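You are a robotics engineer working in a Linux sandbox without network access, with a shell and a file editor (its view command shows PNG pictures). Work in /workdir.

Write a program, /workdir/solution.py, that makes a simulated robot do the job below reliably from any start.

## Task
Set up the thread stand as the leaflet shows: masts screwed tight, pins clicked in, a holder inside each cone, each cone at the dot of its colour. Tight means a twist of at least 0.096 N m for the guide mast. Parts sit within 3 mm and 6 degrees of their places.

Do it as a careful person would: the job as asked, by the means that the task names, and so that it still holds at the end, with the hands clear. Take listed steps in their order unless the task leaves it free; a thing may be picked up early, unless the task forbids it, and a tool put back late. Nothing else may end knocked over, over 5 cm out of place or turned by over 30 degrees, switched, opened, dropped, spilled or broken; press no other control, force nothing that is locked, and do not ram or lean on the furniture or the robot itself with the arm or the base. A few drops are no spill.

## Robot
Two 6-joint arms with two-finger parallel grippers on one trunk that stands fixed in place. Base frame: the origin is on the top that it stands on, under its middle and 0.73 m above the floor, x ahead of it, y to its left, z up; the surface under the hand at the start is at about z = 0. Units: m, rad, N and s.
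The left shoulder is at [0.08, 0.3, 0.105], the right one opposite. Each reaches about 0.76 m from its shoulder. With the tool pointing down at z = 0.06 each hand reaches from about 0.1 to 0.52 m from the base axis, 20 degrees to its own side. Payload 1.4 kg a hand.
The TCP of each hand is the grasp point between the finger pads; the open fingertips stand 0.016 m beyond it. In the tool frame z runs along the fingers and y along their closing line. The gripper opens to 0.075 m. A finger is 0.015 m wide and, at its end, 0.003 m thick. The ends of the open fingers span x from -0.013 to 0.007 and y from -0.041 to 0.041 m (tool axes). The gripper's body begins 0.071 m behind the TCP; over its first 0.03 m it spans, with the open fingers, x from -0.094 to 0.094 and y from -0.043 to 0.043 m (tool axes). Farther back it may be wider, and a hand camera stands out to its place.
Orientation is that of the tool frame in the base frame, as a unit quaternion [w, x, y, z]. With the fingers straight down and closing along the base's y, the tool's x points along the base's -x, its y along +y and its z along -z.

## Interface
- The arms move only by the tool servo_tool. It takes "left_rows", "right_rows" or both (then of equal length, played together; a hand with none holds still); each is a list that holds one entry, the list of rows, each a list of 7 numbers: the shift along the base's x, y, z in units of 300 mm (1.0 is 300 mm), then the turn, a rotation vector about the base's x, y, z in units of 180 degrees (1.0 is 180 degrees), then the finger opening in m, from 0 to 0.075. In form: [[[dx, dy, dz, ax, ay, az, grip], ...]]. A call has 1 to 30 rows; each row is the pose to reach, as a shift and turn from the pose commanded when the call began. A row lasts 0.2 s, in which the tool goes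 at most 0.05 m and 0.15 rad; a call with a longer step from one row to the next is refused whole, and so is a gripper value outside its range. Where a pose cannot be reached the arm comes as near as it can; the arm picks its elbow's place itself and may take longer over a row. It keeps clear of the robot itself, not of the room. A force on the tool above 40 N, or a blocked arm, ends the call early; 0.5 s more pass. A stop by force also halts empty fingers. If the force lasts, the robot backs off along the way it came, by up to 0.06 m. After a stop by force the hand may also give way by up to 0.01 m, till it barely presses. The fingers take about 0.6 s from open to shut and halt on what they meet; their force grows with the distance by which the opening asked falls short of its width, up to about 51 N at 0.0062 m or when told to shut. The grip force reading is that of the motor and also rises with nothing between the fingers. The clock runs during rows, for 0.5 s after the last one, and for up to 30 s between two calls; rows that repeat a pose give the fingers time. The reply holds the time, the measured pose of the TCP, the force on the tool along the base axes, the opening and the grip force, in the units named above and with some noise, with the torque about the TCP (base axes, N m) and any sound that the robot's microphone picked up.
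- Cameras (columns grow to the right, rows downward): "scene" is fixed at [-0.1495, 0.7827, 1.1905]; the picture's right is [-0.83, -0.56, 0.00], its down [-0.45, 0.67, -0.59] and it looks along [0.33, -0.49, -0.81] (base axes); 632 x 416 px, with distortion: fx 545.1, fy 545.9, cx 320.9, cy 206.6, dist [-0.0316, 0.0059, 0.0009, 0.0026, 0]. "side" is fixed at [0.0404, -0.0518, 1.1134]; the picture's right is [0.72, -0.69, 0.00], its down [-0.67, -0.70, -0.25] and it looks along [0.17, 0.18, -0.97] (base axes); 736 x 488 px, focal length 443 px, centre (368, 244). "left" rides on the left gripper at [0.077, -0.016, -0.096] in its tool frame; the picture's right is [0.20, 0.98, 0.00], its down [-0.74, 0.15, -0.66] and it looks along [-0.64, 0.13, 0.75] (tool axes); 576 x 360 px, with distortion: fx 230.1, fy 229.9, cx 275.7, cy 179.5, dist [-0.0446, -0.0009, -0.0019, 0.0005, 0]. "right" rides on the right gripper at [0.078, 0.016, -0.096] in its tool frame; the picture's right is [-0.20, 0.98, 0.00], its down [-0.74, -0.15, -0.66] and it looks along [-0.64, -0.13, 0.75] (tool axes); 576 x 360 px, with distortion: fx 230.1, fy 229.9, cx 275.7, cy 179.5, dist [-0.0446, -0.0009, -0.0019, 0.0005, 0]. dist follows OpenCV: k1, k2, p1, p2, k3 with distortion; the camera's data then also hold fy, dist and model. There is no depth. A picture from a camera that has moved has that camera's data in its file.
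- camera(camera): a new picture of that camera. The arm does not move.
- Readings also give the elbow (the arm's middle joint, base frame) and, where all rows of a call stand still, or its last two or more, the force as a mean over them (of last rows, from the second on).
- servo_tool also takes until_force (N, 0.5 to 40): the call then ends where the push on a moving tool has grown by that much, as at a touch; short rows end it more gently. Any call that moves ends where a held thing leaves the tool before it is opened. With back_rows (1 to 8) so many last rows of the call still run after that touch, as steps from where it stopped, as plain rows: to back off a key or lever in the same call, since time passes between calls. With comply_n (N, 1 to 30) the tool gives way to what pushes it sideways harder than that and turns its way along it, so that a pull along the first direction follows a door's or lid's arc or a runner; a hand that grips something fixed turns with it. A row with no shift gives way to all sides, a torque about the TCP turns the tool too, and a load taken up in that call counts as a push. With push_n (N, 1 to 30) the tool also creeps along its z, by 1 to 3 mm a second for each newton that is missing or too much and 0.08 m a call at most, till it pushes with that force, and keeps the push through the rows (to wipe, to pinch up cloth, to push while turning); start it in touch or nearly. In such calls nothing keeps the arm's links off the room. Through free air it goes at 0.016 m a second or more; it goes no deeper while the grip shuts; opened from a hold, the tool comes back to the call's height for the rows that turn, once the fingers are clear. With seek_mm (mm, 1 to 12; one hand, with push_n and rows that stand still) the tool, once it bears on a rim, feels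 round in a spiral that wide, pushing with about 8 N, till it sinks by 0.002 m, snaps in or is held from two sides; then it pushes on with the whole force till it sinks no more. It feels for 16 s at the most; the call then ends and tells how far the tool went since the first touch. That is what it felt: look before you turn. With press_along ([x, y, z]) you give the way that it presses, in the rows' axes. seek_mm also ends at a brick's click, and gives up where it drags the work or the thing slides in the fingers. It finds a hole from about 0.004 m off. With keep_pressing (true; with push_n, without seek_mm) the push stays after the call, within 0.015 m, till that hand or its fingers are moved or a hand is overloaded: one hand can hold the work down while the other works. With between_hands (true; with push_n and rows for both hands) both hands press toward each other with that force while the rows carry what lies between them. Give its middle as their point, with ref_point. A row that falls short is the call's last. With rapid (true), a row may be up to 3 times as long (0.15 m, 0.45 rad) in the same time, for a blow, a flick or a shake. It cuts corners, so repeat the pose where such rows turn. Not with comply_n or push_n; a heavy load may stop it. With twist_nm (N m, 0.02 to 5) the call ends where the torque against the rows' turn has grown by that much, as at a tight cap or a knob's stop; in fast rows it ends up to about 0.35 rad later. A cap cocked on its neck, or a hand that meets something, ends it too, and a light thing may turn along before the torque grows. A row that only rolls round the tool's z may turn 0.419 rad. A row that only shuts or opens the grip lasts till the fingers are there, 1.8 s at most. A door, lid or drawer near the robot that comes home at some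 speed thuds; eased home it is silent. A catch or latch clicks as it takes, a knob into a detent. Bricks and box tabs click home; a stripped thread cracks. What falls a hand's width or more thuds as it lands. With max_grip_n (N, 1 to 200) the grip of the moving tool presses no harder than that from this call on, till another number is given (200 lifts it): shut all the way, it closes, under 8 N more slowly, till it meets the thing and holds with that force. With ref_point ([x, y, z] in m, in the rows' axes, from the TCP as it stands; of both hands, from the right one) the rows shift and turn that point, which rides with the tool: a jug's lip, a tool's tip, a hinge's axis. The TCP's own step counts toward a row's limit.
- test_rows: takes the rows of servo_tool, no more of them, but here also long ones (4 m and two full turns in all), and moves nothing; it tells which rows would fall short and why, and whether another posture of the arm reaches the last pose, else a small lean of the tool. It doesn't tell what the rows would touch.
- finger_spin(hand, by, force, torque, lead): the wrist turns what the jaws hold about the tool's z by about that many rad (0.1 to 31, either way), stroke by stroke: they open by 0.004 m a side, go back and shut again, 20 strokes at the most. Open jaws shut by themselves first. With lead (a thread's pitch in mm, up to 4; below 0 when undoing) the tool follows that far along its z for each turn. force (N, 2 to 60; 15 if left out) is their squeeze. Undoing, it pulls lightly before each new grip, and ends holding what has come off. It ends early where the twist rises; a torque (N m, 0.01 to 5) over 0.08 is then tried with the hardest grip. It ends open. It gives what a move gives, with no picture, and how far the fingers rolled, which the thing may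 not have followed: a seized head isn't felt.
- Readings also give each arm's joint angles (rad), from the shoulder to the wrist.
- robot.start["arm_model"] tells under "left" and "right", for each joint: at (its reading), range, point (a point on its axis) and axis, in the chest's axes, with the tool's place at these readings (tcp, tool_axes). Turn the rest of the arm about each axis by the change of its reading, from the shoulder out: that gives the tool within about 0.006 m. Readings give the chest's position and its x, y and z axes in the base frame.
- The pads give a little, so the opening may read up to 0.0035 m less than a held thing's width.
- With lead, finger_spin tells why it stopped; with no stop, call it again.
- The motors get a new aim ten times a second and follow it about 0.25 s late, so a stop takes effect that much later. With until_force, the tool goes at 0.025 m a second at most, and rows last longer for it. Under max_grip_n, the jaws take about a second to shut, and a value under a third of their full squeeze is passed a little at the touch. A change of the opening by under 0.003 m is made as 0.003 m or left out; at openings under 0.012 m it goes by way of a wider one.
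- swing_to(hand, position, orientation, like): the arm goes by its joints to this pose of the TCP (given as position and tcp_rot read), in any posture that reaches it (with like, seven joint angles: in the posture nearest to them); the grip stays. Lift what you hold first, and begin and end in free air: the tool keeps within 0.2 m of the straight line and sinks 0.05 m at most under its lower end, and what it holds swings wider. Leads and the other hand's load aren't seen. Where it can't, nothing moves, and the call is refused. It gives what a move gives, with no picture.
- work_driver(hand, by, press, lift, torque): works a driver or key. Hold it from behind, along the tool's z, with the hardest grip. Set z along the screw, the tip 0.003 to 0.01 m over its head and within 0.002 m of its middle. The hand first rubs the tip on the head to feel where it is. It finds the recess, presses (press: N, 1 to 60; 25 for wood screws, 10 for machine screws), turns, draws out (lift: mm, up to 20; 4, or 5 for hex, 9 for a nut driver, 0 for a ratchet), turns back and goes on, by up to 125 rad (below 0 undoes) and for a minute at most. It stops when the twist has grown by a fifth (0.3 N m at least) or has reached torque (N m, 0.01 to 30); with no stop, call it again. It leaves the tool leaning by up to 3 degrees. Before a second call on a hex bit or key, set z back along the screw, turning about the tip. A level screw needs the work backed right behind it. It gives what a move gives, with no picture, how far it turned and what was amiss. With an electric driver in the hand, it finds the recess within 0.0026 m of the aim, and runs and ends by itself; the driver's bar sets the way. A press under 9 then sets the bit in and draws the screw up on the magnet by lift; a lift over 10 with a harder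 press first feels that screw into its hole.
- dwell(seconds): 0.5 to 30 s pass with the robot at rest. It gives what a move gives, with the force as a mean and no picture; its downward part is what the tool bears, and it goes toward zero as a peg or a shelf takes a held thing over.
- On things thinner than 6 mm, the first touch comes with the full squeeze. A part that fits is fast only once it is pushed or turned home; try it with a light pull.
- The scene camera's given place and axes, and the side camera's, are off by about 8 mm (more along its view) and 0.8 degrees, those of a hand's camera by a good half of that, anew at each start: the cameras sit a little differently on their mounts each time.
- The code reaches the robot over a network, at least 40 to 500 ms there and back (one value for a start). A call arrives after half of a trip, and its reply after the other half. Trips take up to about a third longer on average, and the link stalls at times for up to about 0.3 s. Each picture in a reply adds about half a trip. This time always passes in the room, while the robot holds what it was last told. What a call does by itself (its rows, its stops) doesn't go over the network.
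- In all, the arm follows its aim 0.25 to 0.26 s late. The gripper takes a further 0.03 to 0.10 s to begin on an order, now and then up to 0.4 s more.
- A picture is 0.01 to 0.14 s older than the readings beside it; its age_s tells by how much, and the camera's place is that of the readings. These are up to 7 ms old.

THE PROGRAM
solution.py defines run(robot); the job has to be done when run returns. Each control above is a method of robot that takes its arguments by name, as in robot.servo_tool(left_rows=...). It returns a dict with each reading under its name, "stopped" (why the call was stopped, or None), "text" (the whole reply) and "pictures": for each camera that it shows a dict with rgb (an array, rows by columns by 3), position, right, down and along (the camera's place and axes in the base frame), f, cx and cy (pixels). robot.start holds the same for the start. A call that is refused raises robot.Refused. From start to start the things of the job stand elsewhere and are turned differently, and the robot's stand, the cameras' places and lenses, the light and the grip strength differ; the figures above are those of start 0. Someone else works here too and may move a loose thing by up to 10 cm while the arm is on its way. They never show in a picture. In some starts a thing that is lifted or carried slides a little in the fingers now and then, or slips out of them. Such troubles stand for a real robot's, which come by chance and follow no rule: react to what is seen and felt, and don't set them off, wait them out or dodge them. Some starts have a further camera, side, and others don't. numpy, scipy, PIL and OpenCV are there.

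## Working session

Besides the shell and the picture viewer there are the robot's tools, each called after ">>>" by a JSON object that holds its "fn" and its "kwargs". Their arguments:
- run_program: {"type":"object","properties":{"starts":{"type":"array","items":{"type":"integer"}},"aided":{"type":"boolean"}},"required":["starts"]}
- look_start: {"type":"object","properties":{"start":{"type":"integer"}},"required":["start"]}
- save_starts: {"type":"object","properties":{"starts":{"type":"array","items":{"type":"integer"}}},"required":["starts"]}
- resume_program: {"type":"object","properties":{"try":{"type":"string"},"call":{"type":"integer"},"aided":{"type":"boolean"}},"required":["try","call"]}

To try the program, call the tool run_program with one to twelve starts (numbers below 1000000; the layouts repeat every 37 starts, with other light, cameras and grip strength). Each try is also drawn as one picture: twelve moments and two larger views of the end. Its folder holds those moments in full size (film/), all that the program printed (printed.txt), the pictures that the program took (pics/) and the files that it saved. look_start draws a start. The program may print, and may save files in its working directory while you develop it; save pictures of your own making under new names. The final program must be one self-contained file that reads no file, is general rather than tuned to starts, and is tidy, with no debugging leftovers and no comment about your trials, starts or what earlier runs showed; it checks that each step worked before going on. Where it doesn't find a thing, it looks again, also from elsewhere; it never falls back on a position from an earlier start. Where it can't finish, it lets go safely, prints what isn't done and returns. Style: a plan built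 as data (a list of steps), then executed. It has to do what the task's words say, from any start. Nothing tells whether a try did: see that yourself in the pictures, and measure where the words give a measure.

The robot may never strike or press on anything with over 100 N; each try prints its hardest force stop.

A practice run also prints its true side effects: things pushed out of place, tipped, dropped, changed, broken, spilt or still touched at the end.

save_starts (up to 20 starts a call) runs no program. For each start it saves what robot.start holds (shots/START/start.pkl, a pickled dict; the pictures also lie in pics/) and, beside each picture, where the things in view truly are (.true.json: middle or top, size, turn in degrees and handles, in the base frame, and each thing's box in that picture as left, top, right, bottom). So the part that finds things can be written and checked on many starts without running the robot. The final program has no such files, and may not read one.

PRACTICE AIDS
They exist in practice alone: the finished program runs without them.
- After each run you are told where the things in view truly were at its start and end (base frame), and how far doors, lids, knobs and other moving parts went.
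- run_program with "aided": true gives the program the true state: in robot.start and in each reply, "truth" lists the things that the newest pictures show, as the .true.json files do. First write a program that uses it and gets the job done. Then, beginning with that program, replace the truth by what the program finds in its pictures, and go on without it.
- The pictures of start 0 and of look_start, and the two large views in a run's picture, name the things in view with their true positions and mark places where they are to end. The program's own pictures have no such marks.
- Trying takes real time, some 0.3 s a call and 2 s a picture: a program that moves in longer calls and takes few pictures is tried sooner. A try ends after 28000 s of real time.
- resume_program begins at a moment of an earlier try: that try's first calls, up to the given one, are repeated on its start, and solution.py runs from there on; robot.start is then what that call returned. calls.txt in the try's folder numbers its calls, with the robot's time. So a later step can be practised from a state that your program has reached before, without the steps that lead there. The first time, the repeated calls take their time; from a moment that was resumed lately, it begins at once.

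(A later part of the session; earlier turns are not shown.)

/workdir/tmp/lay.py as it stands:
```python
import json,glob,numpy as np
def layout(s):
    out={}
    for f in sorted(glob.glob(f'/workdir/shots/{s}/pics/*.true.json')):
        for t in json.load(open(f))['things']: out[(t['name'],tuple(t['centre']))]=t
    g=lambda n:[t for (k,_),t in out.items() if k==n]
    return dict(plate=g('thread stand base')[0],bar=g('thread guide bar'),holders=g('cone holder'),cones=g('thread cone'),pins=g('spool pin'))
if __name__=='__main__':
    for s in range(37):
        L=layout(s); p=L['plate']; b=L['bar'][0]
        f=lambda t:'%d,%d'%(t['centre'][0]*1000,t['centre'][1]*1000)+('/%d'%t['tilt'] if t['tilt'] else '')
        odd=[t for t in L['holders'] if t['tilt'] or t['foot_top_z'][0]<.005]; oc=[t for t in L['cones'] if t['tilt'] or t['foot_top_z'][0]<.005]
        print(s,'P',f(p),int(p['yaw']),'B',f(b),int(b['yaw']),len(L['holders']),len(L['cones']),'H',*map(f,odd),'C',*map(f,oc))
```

```bash
cd /workdir && wc -l src/*.py && cat src/d_model.py
```

```text
   119 src/a_head.py
    87 src/b_kin.py
   135 src/c_view.py
   492 src/d_model.py
   435 src/e_parts.py
   274 src/f_plan.py
   221 src/g_arm.py
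   271 src/h_grasp.py
   147 src/i_look.py
   160 src/j_stock.py
   316 src/k_skills.py
   181 src/l_job.py
  2838 total
# ---------------------------------------------------------------- the plate, the mat and the hand
# The plate's frame lies in the middle of its top, x toward the studs. The mat's lies in its middle.

MAT_TOP, MAT_HALF = 0.009, np.array([0.165, 0.44])
MAT_GRID, GRID_START = 0.05, 0.4253
PLATE_TOP, PLATE_HALF = 0.027, np.array([0.06, 0.18])
STATIONS = np.arange(-2, 3) * 0.068
DOTS = np.array([[-0.04885, y, 0.0002] for y in STATIONS])
HOLES = np.array([[-0.0119, y, -0.00015] for y in STATIONS])
DOT_RADIUS, HOLE_RADIUS = 0.00665, 0.00407
STUDS = np.array([[0.042, y, 0] for y in (-0.15, 0.15)])
OPEN = 0.075

# A finger in the tool's frame, y counted from its pad: level z, front x, back x, thickness.
FINGER = np.array([[16, 5, -7, 3], [0, 5, -25, 7], [-20, 5, -42, 13], [-40, 5, -68, 25], [-50, 5, -95, 32],
                   [-66, 5, -95, 32]]) * MM
# The outline of a fingertip as the hand's camera sees it, from the pad's back to the outer side.
FINGERTIP = np.array([[-15.2, 0.1, 4], [-5.2, 0.1, 14.7], [4.4, 0.3, 15.1], [5.6, 2.5, 15.2], [5.7, 5.2, 0]]) * MM


@dataclass
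class Marks:
    """Points on the lines of a body, with the lines' direction and the way across them."""
    points: np.ndarray
    along: np.ndarray
    across: np.ndarray

    def __add__(self, other):
        return Marks(np.r_[self.points, other.points], np.r_[self.along, other.along],
                     np.r_[self.across, other.across])

    def where(self, keep):
        return Marks(self.points[keep], self.along[keep], self.across[keep])

    def at(self, pose):
        return Marks(carry(pose, self.points), self.along @ pose[:3, :3].T, self.across @ pose[:3, :3].T)


def join(marks):
    first, *rest = marks
    return sum(rest, first)


def line_marks(start, end, across, pitch, trim=0.0):
    start, end = np.asarray(start, float), np.asarray(end, float)
    along, size = unit(end - start), length(end - start)
    count = max(1, int((size - 2 * trim) / pitch))
    places = trim + (np.arange(count) + 0.5) * (size - 2 * trim) / count
    return Marks(start + places[:, None] * along, np.tile(along, (count, 1)), np.tile(across, (count, 1)))


def ring_marks(middles, radius, count=16):
    """Circles, the way across pointing inward."""
    ring = circle(count)
    return join(Marks(middle + radius * ring, np.cross(Z, ring), -ring) for middle in middles)


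def rectangle_marks(half, pitch, z=0.0):
    """A rectangle's sides, the way across pointing outward."""
    corners = np.array([[1, -1, 0], [1, 1, 0], [-1, 1, 0], [-1, -1, 0]]) * np.r_[half, 0] + z * Z
    return join(line_marks(a, b, unit(np.cross(b - a, Z)), pitch, 3 * MM)
                for a, b in zip(corners, np.roll(corners, -1, 0)))


def box_corners(low, high):
    return lattice(*zip(low, high))


PLATE_PRINT = ring_marks(DOTS, DOT_RADIUS)
PLATE_BORES = ring_marks(HOLES, HOLE_RADIUS)
PLATE_OUTLINE = rectangle_marks(PLATE_HALF, 5 * MM)
MAT_LINES = join([line_marks([x, -0.43, 0], [x, 0.43, 0], X, 0.01) for x in span(0.15, MAT_GRID)]
                 + [line_marks([-0.15, y, 0], [0.15, y, 0], Y, 0.01) for y in np.arange(18) * MAT_GRID - GRID_START])


def fingertip_marks(opening):
    marks = []
    for side in (1, -1):
        outline = (FINGERTIP + Y * opening / 2) * [1, side, 1]
        inward = np.array([Y * side, Y * side, -Z, -Y * side])
        marks += [line_marks(a, b, way, 1.5 * MM, 0.8 * MM) for a, b, way in zip(outline, outline[1:], inward)]
    return join(marks)


def hand_hulls(opening):
    """Convex pieces that make up what the hand's own camera sees of the hand."""
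    pieces = [box_corners([-0.095, -0.062, -0.088], [0.014, 0.062, -0.054])]
    for side, pair in itertools.product((1, -1), zip(FINGER, FINGER[1:])):
        pieces.append(np.concatenate([box_corners([back, opening / 2, z], [front, opening / 2 + thick, z])
                                      for z, front, back, thick in pair]) * [1, side, 1])
    return pieces


def level_pose(x, y, yaw, z):
    return moved(turn(2, yaw), np.stack(np.broadcast_arrays(x, y, z), -1))


def within(pose, half, points, margin=0.0):
    """Whether points lie over the rectangle with this pose and half size."""
    return (abs(carry(inverse(pose), points)[..., :2]) < half + margin).all(-1)


# ---------------------------------------------------------------- where the hands truly are

@dataclass
class Stance:
    """An arm as read: joint angles, the way each joint last moved, the load and the opening."""
    q: np.ndarray
    heading: np.ndarray
    load: float = 0.0
    opening: float = OPEN


# What makes an arm's readings wrong: usual value and spread, joint by joint or as a twist.
ARM_ERRORS = {
    "root": (0, np.array([2, 3.5, 1.5, 6, 8, 1]) * 1e-3),
    "offset": (0, np.array([0.025, 0.015, 0.015, 0.05, 0.03, 0.05])),
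    "sag": (np.array([0, 1, 0.7, 10, 14, 14]) * 1e-3, np.array([0.1, 0.6, 1, 5, 8, 8]) * 1e-3),
    "slack": (np.array([-2.5, -1, -0.4, -0.8, -1.6, -1.8]) * 1e-3, 0.8e-3),
    "local": (0, np.array([0.9, 0.6, 0.6, 1, 1.2, 1.5]) * 1e-3),
    "mount": (0, np.array([0.005] * 3 + [0.008] * 3)),
}
LOCAL_RANGE = 0.3


def point_lever(offset):
    """How a twist about a point moves what lies at offset from it."""
    return np.block([[np.eye(3), np.cross(offset, np.eye(3))], [np.zeros((3, 3)), np.eye(3)]])


class Locator:
    """One Kalman filter for the poses of plate and robot and for the errors of both arms.

    The mat stays where it is first seen: all else is reckoned from it.
    """

    def __init__(self, mounts):
        self.mounts = mounts
        blocks = {"plate": (np.zeros(3), 0.1), "stand": (np.zeros(6), np.array([0.03, 0.03, 0.003, 0.015, 0.015, 0.06]))}
        blocks.update({(hand, name): (np.zeros(6) + usual, spread)
                       for hand in HANDS for name, (usual, spread) in ARM_ERRORS.items()})
        ends = np.cumsum([len(usual) for usual, _ in blocks.values()])
        self.at = {key: slice(end - len(blocks[key][0]), end) for key, end in zip(blocks, ends)}
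        self.state = np.concatenate([usual for usual, _ in blocks.values()])
        self.cover = np.diag(np.concatenate([0 * usual + spread for usual, spread in blocks.values()]) ** 2)
        self.mat = None
        self.last_seen = {hand: np.zeros(6) for hand in HANDS}

    def __getitem__(self, key):
        return self.state[self.at[key]]

    @property
    def plate(self):
        return level_pose(*self["plate"], PLATE_TOP)

    @property
    def stand(self):
        return nudge(np.eye(4), self["stand"])

    def base(self, hand):
        """The robot's base frame as it holds for one arm: neither the stand nor the arm's root is quite true."""
        root = frame(arm_root(hand))
        return self.stand @ nudge(root, self[hand, "root"]) @ inverse(root)

    def links(self, hand, joints):
        return self.base(hand) @ links(hand, joints)

    def floor(self, points):
        """The level of what lies under points."""
        return np.where(within(self.plate, PLATE_HALF, points), PLATE_TOP,
                        np.where(within(self.mat, MAT_HALF, points), MAT_TOP, 0.0))

    def restart_plate(self, place):
        """Forget what was known of the plate's pose and begin again from place."""
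        at = self.at["plate"]
        self.state[at] = place
        self.cover[at], self.cover[:, at] = 0, 0
        self.loosen_plate(0.1, 0.3)

    def remember(self):
        return self.state.copy(), self.cover.copy(), self.mat

    def recall(self, memory):
        self.state, self.cover, self.mat = memory[0].copy(), memory[1].copy(), memory[2]

    def loosen_plate(self, shift, angle):
        self.cover[self.at["plate"], self.at["plate"]] += np.diag([shift, shift, angle]) ** 2

    def loosen_arm(self, hand):
        for name, share in (("local", 5), ("offset", 0.1), ("root", 0.2)):
            self.cover[self.at[hand, name], self.at[hand, name]] += np.diag((share * ARM_ERRORS[name][1]) ** 2)

    def nearness(self, hand, q):
        return np.exp(-length(q - self.last_seen[hand]) / LOCAL_RANGE)[..., None]

    def causes(self, hand, stance):
        """The factor that goes with each kind of joint error."""
        return {"offset": np.ones(6), "sag": weight_torques(hand, stance.q, stance.load), "slack": stance.heading,
                "local": self.nearness(hand, stance.q) * np.ones(6)}

    def joint_error(self, hand, stance):
        return sum(factor * self[hand, name] for name, factor in self.causes(hand, stance).items())

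    def true_joints(self, hand, stance):
        return stance.q + self.joint_error(hand, stance)

    def mount(self, hand):
        return nudge(self.mounts[hand], self[hand, "mount"])

    def camera(self, hand, stance):
        return self.base(hand) @ forward(hand, self.true_joints(hand, stance)) @ self.mount(hand)

    def arrive(self, hand, q):
        """Let the error that belongs to one posture fade on the way to another."""
        at, keep = self.at[hand, "local"], 0.95 * self.nearness(hand, q)
        self.state[at] *= keep
        self.cover[at] *= keep
        self.cover[:, at] *= keep
        self.cover[at, at] += np.diag((1 - keep ** 2) * ARM_ERRORS["local"][1] ** 2)
        self.last_seen[hand] = q

    def levers(self, hand, stance):
        """How the state moves the camera against each body: a twist about the camera per element."""
        frames = self.links(hand, self.true_joints(hand, stance))
        eye = (frames[6] @ self.mount(hand))[:3, 3]
        hand_lever = np.zeros((6, len(self.state)))
        hand_lever[:, self.at[hand, "mount"]] = np.kron(np.eye(2), frames[6, :3, :3])
        mat_lever = hand_lever.copy()
        for name, factor in self.causes(hand, stance).items():
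            mat_lever[:, self.at[hand, name]] = joint_twists(frames, eye) * factor
        mat_lever[:, self.at["stand"]] = point_lever(eye - self["stand"][:3])
        mat_lever[:, self.at[hand, "root"]] = point_lever(eye - frames[0, :3, 3]) @ np.kron(np.eye(2), self.base(hand)[:3, :3])
        plate_lever = mat_lever.copy()
        plate_lever[:, self.at["plate"]] = -point_lever(eye - self.plate[:3, 3])[:, [0, 1, 5]]
        return {"hand": hand_lever, "mat": mat_lever, "plate": plate_lever}

    def doubt(self, hand, stance):
        """By what angle the sight of the hand's camera may be off."""
        lever = self.levers(hand, stance)["plate"] * np.c_[[4, 4, 4, 1, 1, 1]]
        return np.sqrt(np.trace(lever @ self.cover @ lever.T) / 3)

    def centre_mat(self, views):
        """Shift the mat by whole squares to where the pictures show it."""
        squares = lattice(span(0.4, MAT_GRID / 2), span(0.7, MAT_GRID / 2), [0])
        points, votes = carry(self.mat, squares), 0
        for view in views:
            colours = sample(cv2.blur(view.rgb, (3, 3)), view.project(points)) + 1e-3
            plain = view.sees(points) & (length(points - view.eye) < 0.5) & ~self.behind_plate(view, points)
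            votes = votes + plain * (mat_coloured(colours) - 0.6)
        shifts = lattice(span(0.2, MAT_GRID), span(0.2, MAT_GRID), [0])
        scores = [votes[within(frame(shift), MAT_HALF, squares)].sum() for shift in shifts]
        self.mat = self.mat @ frame(shifts[np.argmax(scores)])

    def behind_plate(self, view, points):
        sight = view.eye + (points - view.eye) * (PLATE_TOP - view.eye[2]) / (MAT_TOP - view.eye[2])
        return within(self.plate, PLATE_HALF, sight, 4 * MM) | within(self.plate, PLATE_HALF, points, 4 * MM)

    def fit(self, view, hand, stance, measure, reaches):
        """Correct the state by what measure(reach) finds in the picture.

        It yields a body, points of it, their normals in the picture, the offsets in pixels
        at which they are found, and the spread of those.
        """
        before = self.state.copy()
        for reach in reaches:
            view.pose = self.camera(hand, stance)
            levers = self.levers(hand, stance)
            slopes, misses, spreads = [np.zeros((0, len(before)))], [[]], [[]]
            for body, points, normals, offsets, spread in measure(reach):
                pull = view.gradient(points, normals)
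                slopes.append(-np.c_[pull, np.cross(points - view.eye, pull)] @ levers[body])
                misses.append(offsets)
                spreads.append(np.full(len(points), spread))
            slope, miss, spread = np.concatenate(slopes), np.concatenate(misses), np.concatenate(spreads)
            total = miss + slope @ (self.state - before)
            for scale in (0.5, 0.25, 0.15):
                weight = 1 / (1 + (miss / (scale * reach)) ** 2) ** 2 / spread ** 2
                cover = np.linalg.solve(np.eye(len(before)) + self.cover @ (slope.T * weight) @ slope, self.cover)
                self.state = before + cover @ (slope.T @ (weight * total))
                miss = total - slope @ (self.state - before)
        self.cover = (cover + cover.T) / 2
        view.pose = self.camera(hand, stance)

    def plate_edges(self, view, reach):
        outline = PLATE_OUTLINE.at(self.plate)
        marks = (PLATE_PRINT + PLATE_BORES).at(self.plate) + outline.where(
            dot(view.eye - outline.points, outline.across) < 0)
        pixels, normals = view.across(marks.points, marks.along, marks.across)
        offsets, steps = find_edges(view.whiteness, pixels, normals, reach)
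        bright = sample(view.whiteness, pixels + (offsets[:, None] - 2) * normals)
        seen = view.sees(marks.points) & (length(marks.points - view.eye) < 0.5)
        good = seen & (steps > 0.12 * bright) & (bright > 0.45)
        view.plate_seen, view.plate_met = seen.sum(), (good & (abs(offsets) < 1)).sum()
        return "plate", marks.points[good], normals[good], offsets[good], 1.0

    def mat_lines(self, view, reach):
        marks = MAT_LINES.at(self.mat)
        marks = marks.where(view.sees(marks.points) & ~self.behind_plate(view, marks.points)
                            & (length(marks.points - view.eye) < 0.42))
        pixels, normals = view.across(marks.points, marks.along, marks.across)
        offsets, heights = find_ridges(view.light, pixels, normals, reach)
        tint = profiles(view.rgb, pixels, normals, 4, smear=3) + 1e-3
        good = (heights > 0.04) & (heights < 0.45) & mat_coloured(tint).all(1)
        view.mat_seen, view.mat_met = mat_coloured(tint).all(1).sum(), (good & (abs(offsets) < 1)).sum()
        return "mat", marks.points[good], normals[good], offsets[good], 1.5

    def fingertips(self, view, hand, stance, reach):
        marks = fingertip_marks(stance.opening).at(view.pose @ inverse(self.mount(hand)))
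        pixels, normals = view.across(marks.points, marks.along, marks.across)
        offsets, steps = find_edges(view.whiteness, pixels, normals, reach)
        behind = view.on_level(pixels - 4 * normals, PLATE_TOP)
        bright = sample(view.whiteness, pixels + (offsets[:, None] - 2.5) * normals)
        good = within(self.plate, PLATE_HALF, behind, -4 * MM) & (steps > 0.15 * bright)
        return "hand", marks.points[good], normals[good], offsets[good], 1.5


def mat_coloured(rgb):
    red, green, blue = np.moveaxis(np.log(rgb), -1, 0)
    return (red - green > 0.06) & (red - green < 0.45) & (abs(green - blue - 0.02) < 0.2) & (green < -0.35)


def spots_on_white(view):
    """Round dark or coloured spots on a bright ground: their pixels and colours against that ground."""
    rgb, whiteness = view.rgb, view.whiteness
    ground = cv2.morphologyEx(whiteness, cv2.MORPH_CLOSE, cv2.getStructuringElement(cv2.MORPH_ELLIPSE, (41, 41)))
    dark = (whiteness < 0.68 * ground) & (ground > 0.5)
    count, labels, stats, middles = cv2.connectedComponentsWithStats(dark.astype(np.uint8))
    pixels, tints = [], []
    for label in range(1, count):
        left, top, width, height, area = stats[label]
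        if not 4 <= area <= 1500 or not sample(view.depth, middles[label]):
            continue
        rows, columns = np.nonzero(labels[top:top + height, left:left + width] == label)
        small, large = np.linalg.eigvalsh(np.cov(columns, rows) + np.eye(2) / 12)
        if area < 0.9 * 4 * np.pi * np.sqrt(small * large) or large > 9 * small:
            continue
        around = middles[label] + circle(16)[:, :2] * (np.array([width, height]) * 0.6 + 3)
        pixels.append(middles[label])
        tints.append(np.log(sample(rgb, middles[label]) / np.median(sample(rgb, around) + 1e-3, 0)))
    return np.reshape(pixels, (-1, 2)), np.reshape(tints, (-1, 3))


def match_plate(view, hues):
    """Find the plate's dots and holes anywhere in a picture.

    Gives the plate's place, the points that were found, their pixels and the hues of the
    dots, or None. While hues is None all five dots have to show.
    """
    pixels, tints = spots_on_white(view)
    colours = chroma(tints)
    spots = view.on_level(pixels, PLATE_TOP)[:, :2] @ [1, 1j]
    points = np.r_[DOTS, HOLES]
    model = points[:, :2] @ [1, 1j]
    alike = (abs(colours) > 0.3)[None] | (np.arange(10) >= 5)[:, None]
    if hues is not None:
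        alike[:5] &= abs(np.angle(colours[None] / hues[:, None])) < 0.45
    best, most = None, 0
    for (i, a), (j, b) in itertools.combinations(np.argwhere(alike[:5]), 2):
        scale = (spots[b] - spots[a]) / (model[j] - model[i]) if i != j else 0
        if not 0.85 < abs(scale) < 1.18:
            continue
        gaps = np.where(alike, abs((spots[a] + scale * (model - model[i]))[:, None] - spots), 1)
        found = gaps.min(1) < 0.013
        score = np.sum(1 - gaps.min(1)[found] / 0.03)
        if score > most and (found[:5].all() and found[5:].sum() > 1 if hues is None else found.sum() > 2):
            middle, which = spots[a] - scale * model[i], gaps.argmin(1)
            place = [middle.real, middle.imag, np.angle(scale)]
            best, most = (place, points[found], pixels[which[found]], colours[which[:5]]), score
    return best


def match_grid(view, plate):
    """The place of the mat that fits the lines in a picture best, up to whole squares."""
    ridge = cv2.GaussianBlur(view.light, (0, 0), 0.8) - cv2.GaussianBlur(view.light, (0, 0), 2.5)
    on_mat = mat_coloured(cv2.blur(view.rgb, (3, 3))) & (view.depth > 1)
    rows, columns = np.nonzero(cv2.erode(on_mat.astype(np.uint8), np.ones((7, 7), np.uint8)))
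    points = view.on_level(np.c_[columns, rows], MAT_TOP)
    keep = (length(points - view.eye) < 0.35) & ~within(plate, PLATE_HALF, points, 0.02)
    weights = np.clip(ridge[rows, columns][keep], -0.05, 0.05)
    places = (points[keep, :2] - plate[:2, 3]) @ [1, 1j]

    def best_phase(values):
        bins = (values / MAT_GRID * 25 % 25).astype(int) % 25
        votes = np.bincount(bins, weights, 25) / np.sqrt(np.bincount(bins, minlength=25) + 20)
        return votes.max(), (votes.argmax() + 0.5) * MAT_GRID / 25

    fits = [(*best_phase(turned.real), *best_phase(turned.imag), yaw)
            for yaw in span(0.5, 0.006) for turned in [places * np.exp(-1j * yaw)]]
    _, x, _, y, yaw = max(fits, key=lambda fit: fit[0] + fit[2])
    return np.r_[plate[:2, 3] + carry(turn(2, yaw), [x, y + GRID_START % MAT_GRID, 0])[:2], yaw]


class Eyes:
    """Takes in the pictures of the hands' cameras and keeps the locator true."""

    def __init__(self, start):
        self.lenses = {hand: View(start["pictures"][hand]) for hand in HANDS}
        self.locator = Locator({hand: inverse(read_pose(start, hand)) @ self.lenses[hand].pose for hand in HANDS})
        self.dot_colours = None
        self.whites = {}

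    def hide_near(self, view, hand, hulls):
        """Leave out bodies that ride with the hand."""
        tool = view.pose @ inverse(self.locator.mount(hand))
        for hull in hulls:
            view.hide_hull(carry(tool, hull), 4 if hand in self.whites else 8)

    def lens(self, hand, opening):
        """A view from the origin that tells which way the hand's camera can see."""
        lens = self.lenses[hand]
        lens.pose, lens.depth[12:-12, 12:-12] = np.eye(4), 9
        self.hide_near(lens, hand, hand_hulls(opening))
        return lens

    def take_in(self, view, hand, stance, spheres, held=()):
        """Give the view its true pose, and tell whether that could be done.

        spheres: what may stand in the way. held: hulls of what the hand holds, in the tool's frame.
        """
        locator = self.locator
        locator.arrive(hand, stance.q)
        locator.loosen_plate(0.1 * MM, 0.0005)
        view.pose = locator.camera(hand, stance)
        view.plate_seen = view.plate_met = view.mat_seen = view.mat_met = 0
        self.hide_near(view, hand, hand_hulls(stance.opening))
        view.hide_behind(spheres)
        view.depth_to_held = view.depth.copy()
        self.hide_near(view, hand, held)
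        view.white = self.whites.get(hand, view.white)
        if locator.doubt(hand, stance) > 0.012:
            self.find_plate(view, hand, stance, anew=not self.whites)
        if locator.doubt(hand, stance) > 0.025 or not (hand in self.whites or view.plate_met):
            return False
        if hand not in self.whites:
            points = carry(locator.plate, lattice(span(0.05, 0.005), span(0.17, 0.005), [0]))
            colours = sample(view.raw, view.project(points[view.sees(points)]))
            view.white = self.whites[hand] = np.median(colours[colours.sum(1) >= np.median(colours.sum(1))], 0)

        def measure(reach, plate=True):
            if plate:
                yield locator.plate_edges(view, reach)
            if locator.mat is not None:
                yield locator.mat_lines(view, reach)
            if not held and stance.opening > 0.06:
                yield locator.fingertips(view, hand, stance, max(reach * 1.5, 3))

        before, reaches, gridless = locator.remember(), (7, 5, 3, 2.5), locator.mat is None
        if gridless:
            locator.mat = level_pose(*match_grid(view, locator.plate), MAT_TOP)
        locator.fit(view, hand, stance, measure, reaches)
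        if gridless and view.mat_met < max(40, 0.5 * view.mat_seen):
            locator.recall(before)
            locator.fit(view, hand, stance, measure, reaches)
            return True
        if view.mat_seen > 30 and view.mat_met < 0.35 * view.mat_seen:
            locator.recall(before)
            locator.loosen_arm(hand)
            locator.fit(view, hand, stance, measure, (15, 11, *reaches))
            if view.mat_met < 0.55 * view.mat_seen:
                locator.recall(before)
                locator.fit(view, hand, stance, measure, reaches)
        if view.plate_seen > 40 and view.plate_met < 0.3 * view.plate_seen:
            locator.recall(before)
            locator.fit(view, hand, stance, lambda reach: measure(reach, plate=False), reaches)
            self.find_plate(view, hand, stance, anew=True)
        return True

    def find_plate(self, view, hand, stance, anew):
        """Look for the plate all over the picture and fit to it; anew: it may be anywhere."""
        locator = self.locator
        match = match_plate(view, self.dot_colours)
        if match is None:
            return
        place, points, pixels, colours = match
        before = locator.remember()
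        if anew:
            locator.restart_plate(place)

        def spots(reach):
            for normal in np.eye(2):
                true = carry(locator.plate, points)
                yield "plate", true, np.tile(normal, (len(true), 1)), (pixels - view.project(true)) @ normal, 3.0

        locator.fit(view, hand, stance, spots, (200, 50, 20))
        locator.fit(view, hand, stance, lambda reach: [locator.plate_edges(view, reach)], (5, 3))
        if view.plate_met < max(40, 0.4 * view.plate_seen):
            locator.recall(before)
            view.pose, view.plate_met = locator.camera(hand, stance), 0
        elif self.dot_colours is None:
            self.dot_colours = colours
```

```bash
cd /workdir; cat tmp/dv.py; cat tmp/lg.sh tmp/lq.sh
```

```text
import sys,pickle,glob,time; sys.path.insert(0,'/workdir/tmp')
from lib import *
np.set_printoptions(precision=1,suppress=True,linewidth=200)
def load(f):
    d=pickle.load(open(f,'rb')); R=d['pose'][:3,:3]
    v=View(dict(rgb=d['raw'],f=d['focal'][0],fy=d['focal'][1],cx=d['centre'][0],cy=d['centre'][1],dist=d['dist'],position=d['pose'][:3,3],right=R[:,0],down=R[:,1],along=R[:,2]))
    if d['white'] is not None: v.white=d['white']
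    for k in d:
        if k not in('raw','focal','centre','dist','pose','white'): setattr(v,k,d[k])
    if 'depth' in d: v.depth=d['depth'].astype(np.float32)
    else:
        for hull in hand_hulls(v.opening): v.hide_hull(carry(v.tool,hull),4)
    return v
def views(run): return [load(f) for f in sorted(glob.glob(f'/workdir/runs/{run}*/v*.pkl'))]
def crop(v,centre,w,h,sc,pts=(),gamma=.8,cols=((0,255,0),(0,0,255),(255,128,0),(0,255,255))):
    c=v.project(np.array(centre)) if len(centre)==3 else np.array(centre,float); o=c-[w/2,h/2]
    M=np.array([[sc,0,-o[0]*sc],[0,sc,-o[1]*sc]],float); im=cv2.warpAffine(np.ascontiguousarray((255*(v.raw[...,::-1]/255)**gamma).astype(np.uint8)),M,(int(w*sc),int(h*sc)),flags=cv2.INTER_CUBIC)
    for P,col in zip(pts,itertools.cycle(cols)):
        if len(P):
            for u in (v.project(np.array(P))-o)*sc: cv2.circle(im,(int(round(u[0]*8)),int(round(u[1]*8))),8,col,-1,cv2.LINE_AA,3)
    return im
def sheet(ims,cols,out='/workdir/tmp/m.png'):
    h=max(i.shape[0] for i in ims); w=max(i.shape[1] for i in ims); ims=[cv2.copyMakeBorder(i,0,h-i.shape[0]+2,0,w-i.shape[1]+2,0) for i in ims]
    while len(ims)%cols: ims.append(ims[0]*0)
    cv2.imwrite(out,np.vstack([np.hstack(ims[i:i+cols]) for i in range(0,len(ims),cols)]))
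def rings(T,rz,n=24): return carry(T,np.concatenate([circle(n)*r+Z*z for r,z in rz]))
import lay,re
def truth(run,V=None):
    """true things in the run's world frame: name, centre, tilt, yaw"""
    V=V or views(run); s=int(re.search(r'start(\d+)',glob.glob(f'/workdir/runs/{run}*')[0])[1]); L=lay.layout(s%37); v=V[-1]; b=L['bar'][0]; p=L['plate']
    M=level_pose(*b['centre'][:2],np.radians(b['yaw']+90),.009)@frame([-.06,0,0])
    k=carry(inverse(v.mat),v.plate[:3,3])-carry(inverse(M),np.array(p['centre'])); mat=v.mat@frame(np.r_[np.round(k[:2]/.05)*.05,0]); T=mat@inverse(M)
    out=[(n[:-1],carry(T,np.array(t['centre'])),t['tilt']) for n in('holders','cones') for t in L[n]]
    out+=[('mast',carry(mat,np.array([.125,y,.075])),0) for y in(-.07,.07)]+[('pin',carry(mat,np.array([.09,-.225-.045*k,.034])),0) for k in range(5)]+[('bar',carry(mat,np.array([.06,0,.012])),0)]
    return out,mat
#!/bin/bash
# lg.sh RUN from to [grep -v pattern]: part of a log
awk -v a="== $2 " -v b="== $3 " 'index($0,a)==1{p=1} index($0,b)==1{p=0} p' /workdir/runs/$1*/log.txt | grep -v "^   part" | grep -Ev "${4:-NOTHING}" | sed -E 's/ +/ /g; s/\[ /[/g; s/ \([0-9.]+s\)//; s/ ax\[-?0\. -?0\. 100\.\]//' | cut -c1-150
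#!/bin/bash
# compact log: lq.sh RUN from to [exclude]
/workdir/tmp/lg.sh $1 $2 $3 "${4:-NOTHING}" | awk '/(dab|glide|click) foot/{sub(/^ dab foot /,"");sub(/^ glide foot /,"g");sub(/^ click foot /,"c");sub(/ aim.*/,"");printf "%s",$0;d=1;next} {if(d)print "";d=0;print}' | sed -E 's/ doubt [0-9.>]+//; s/ eye / /' | cut -c1-800
```

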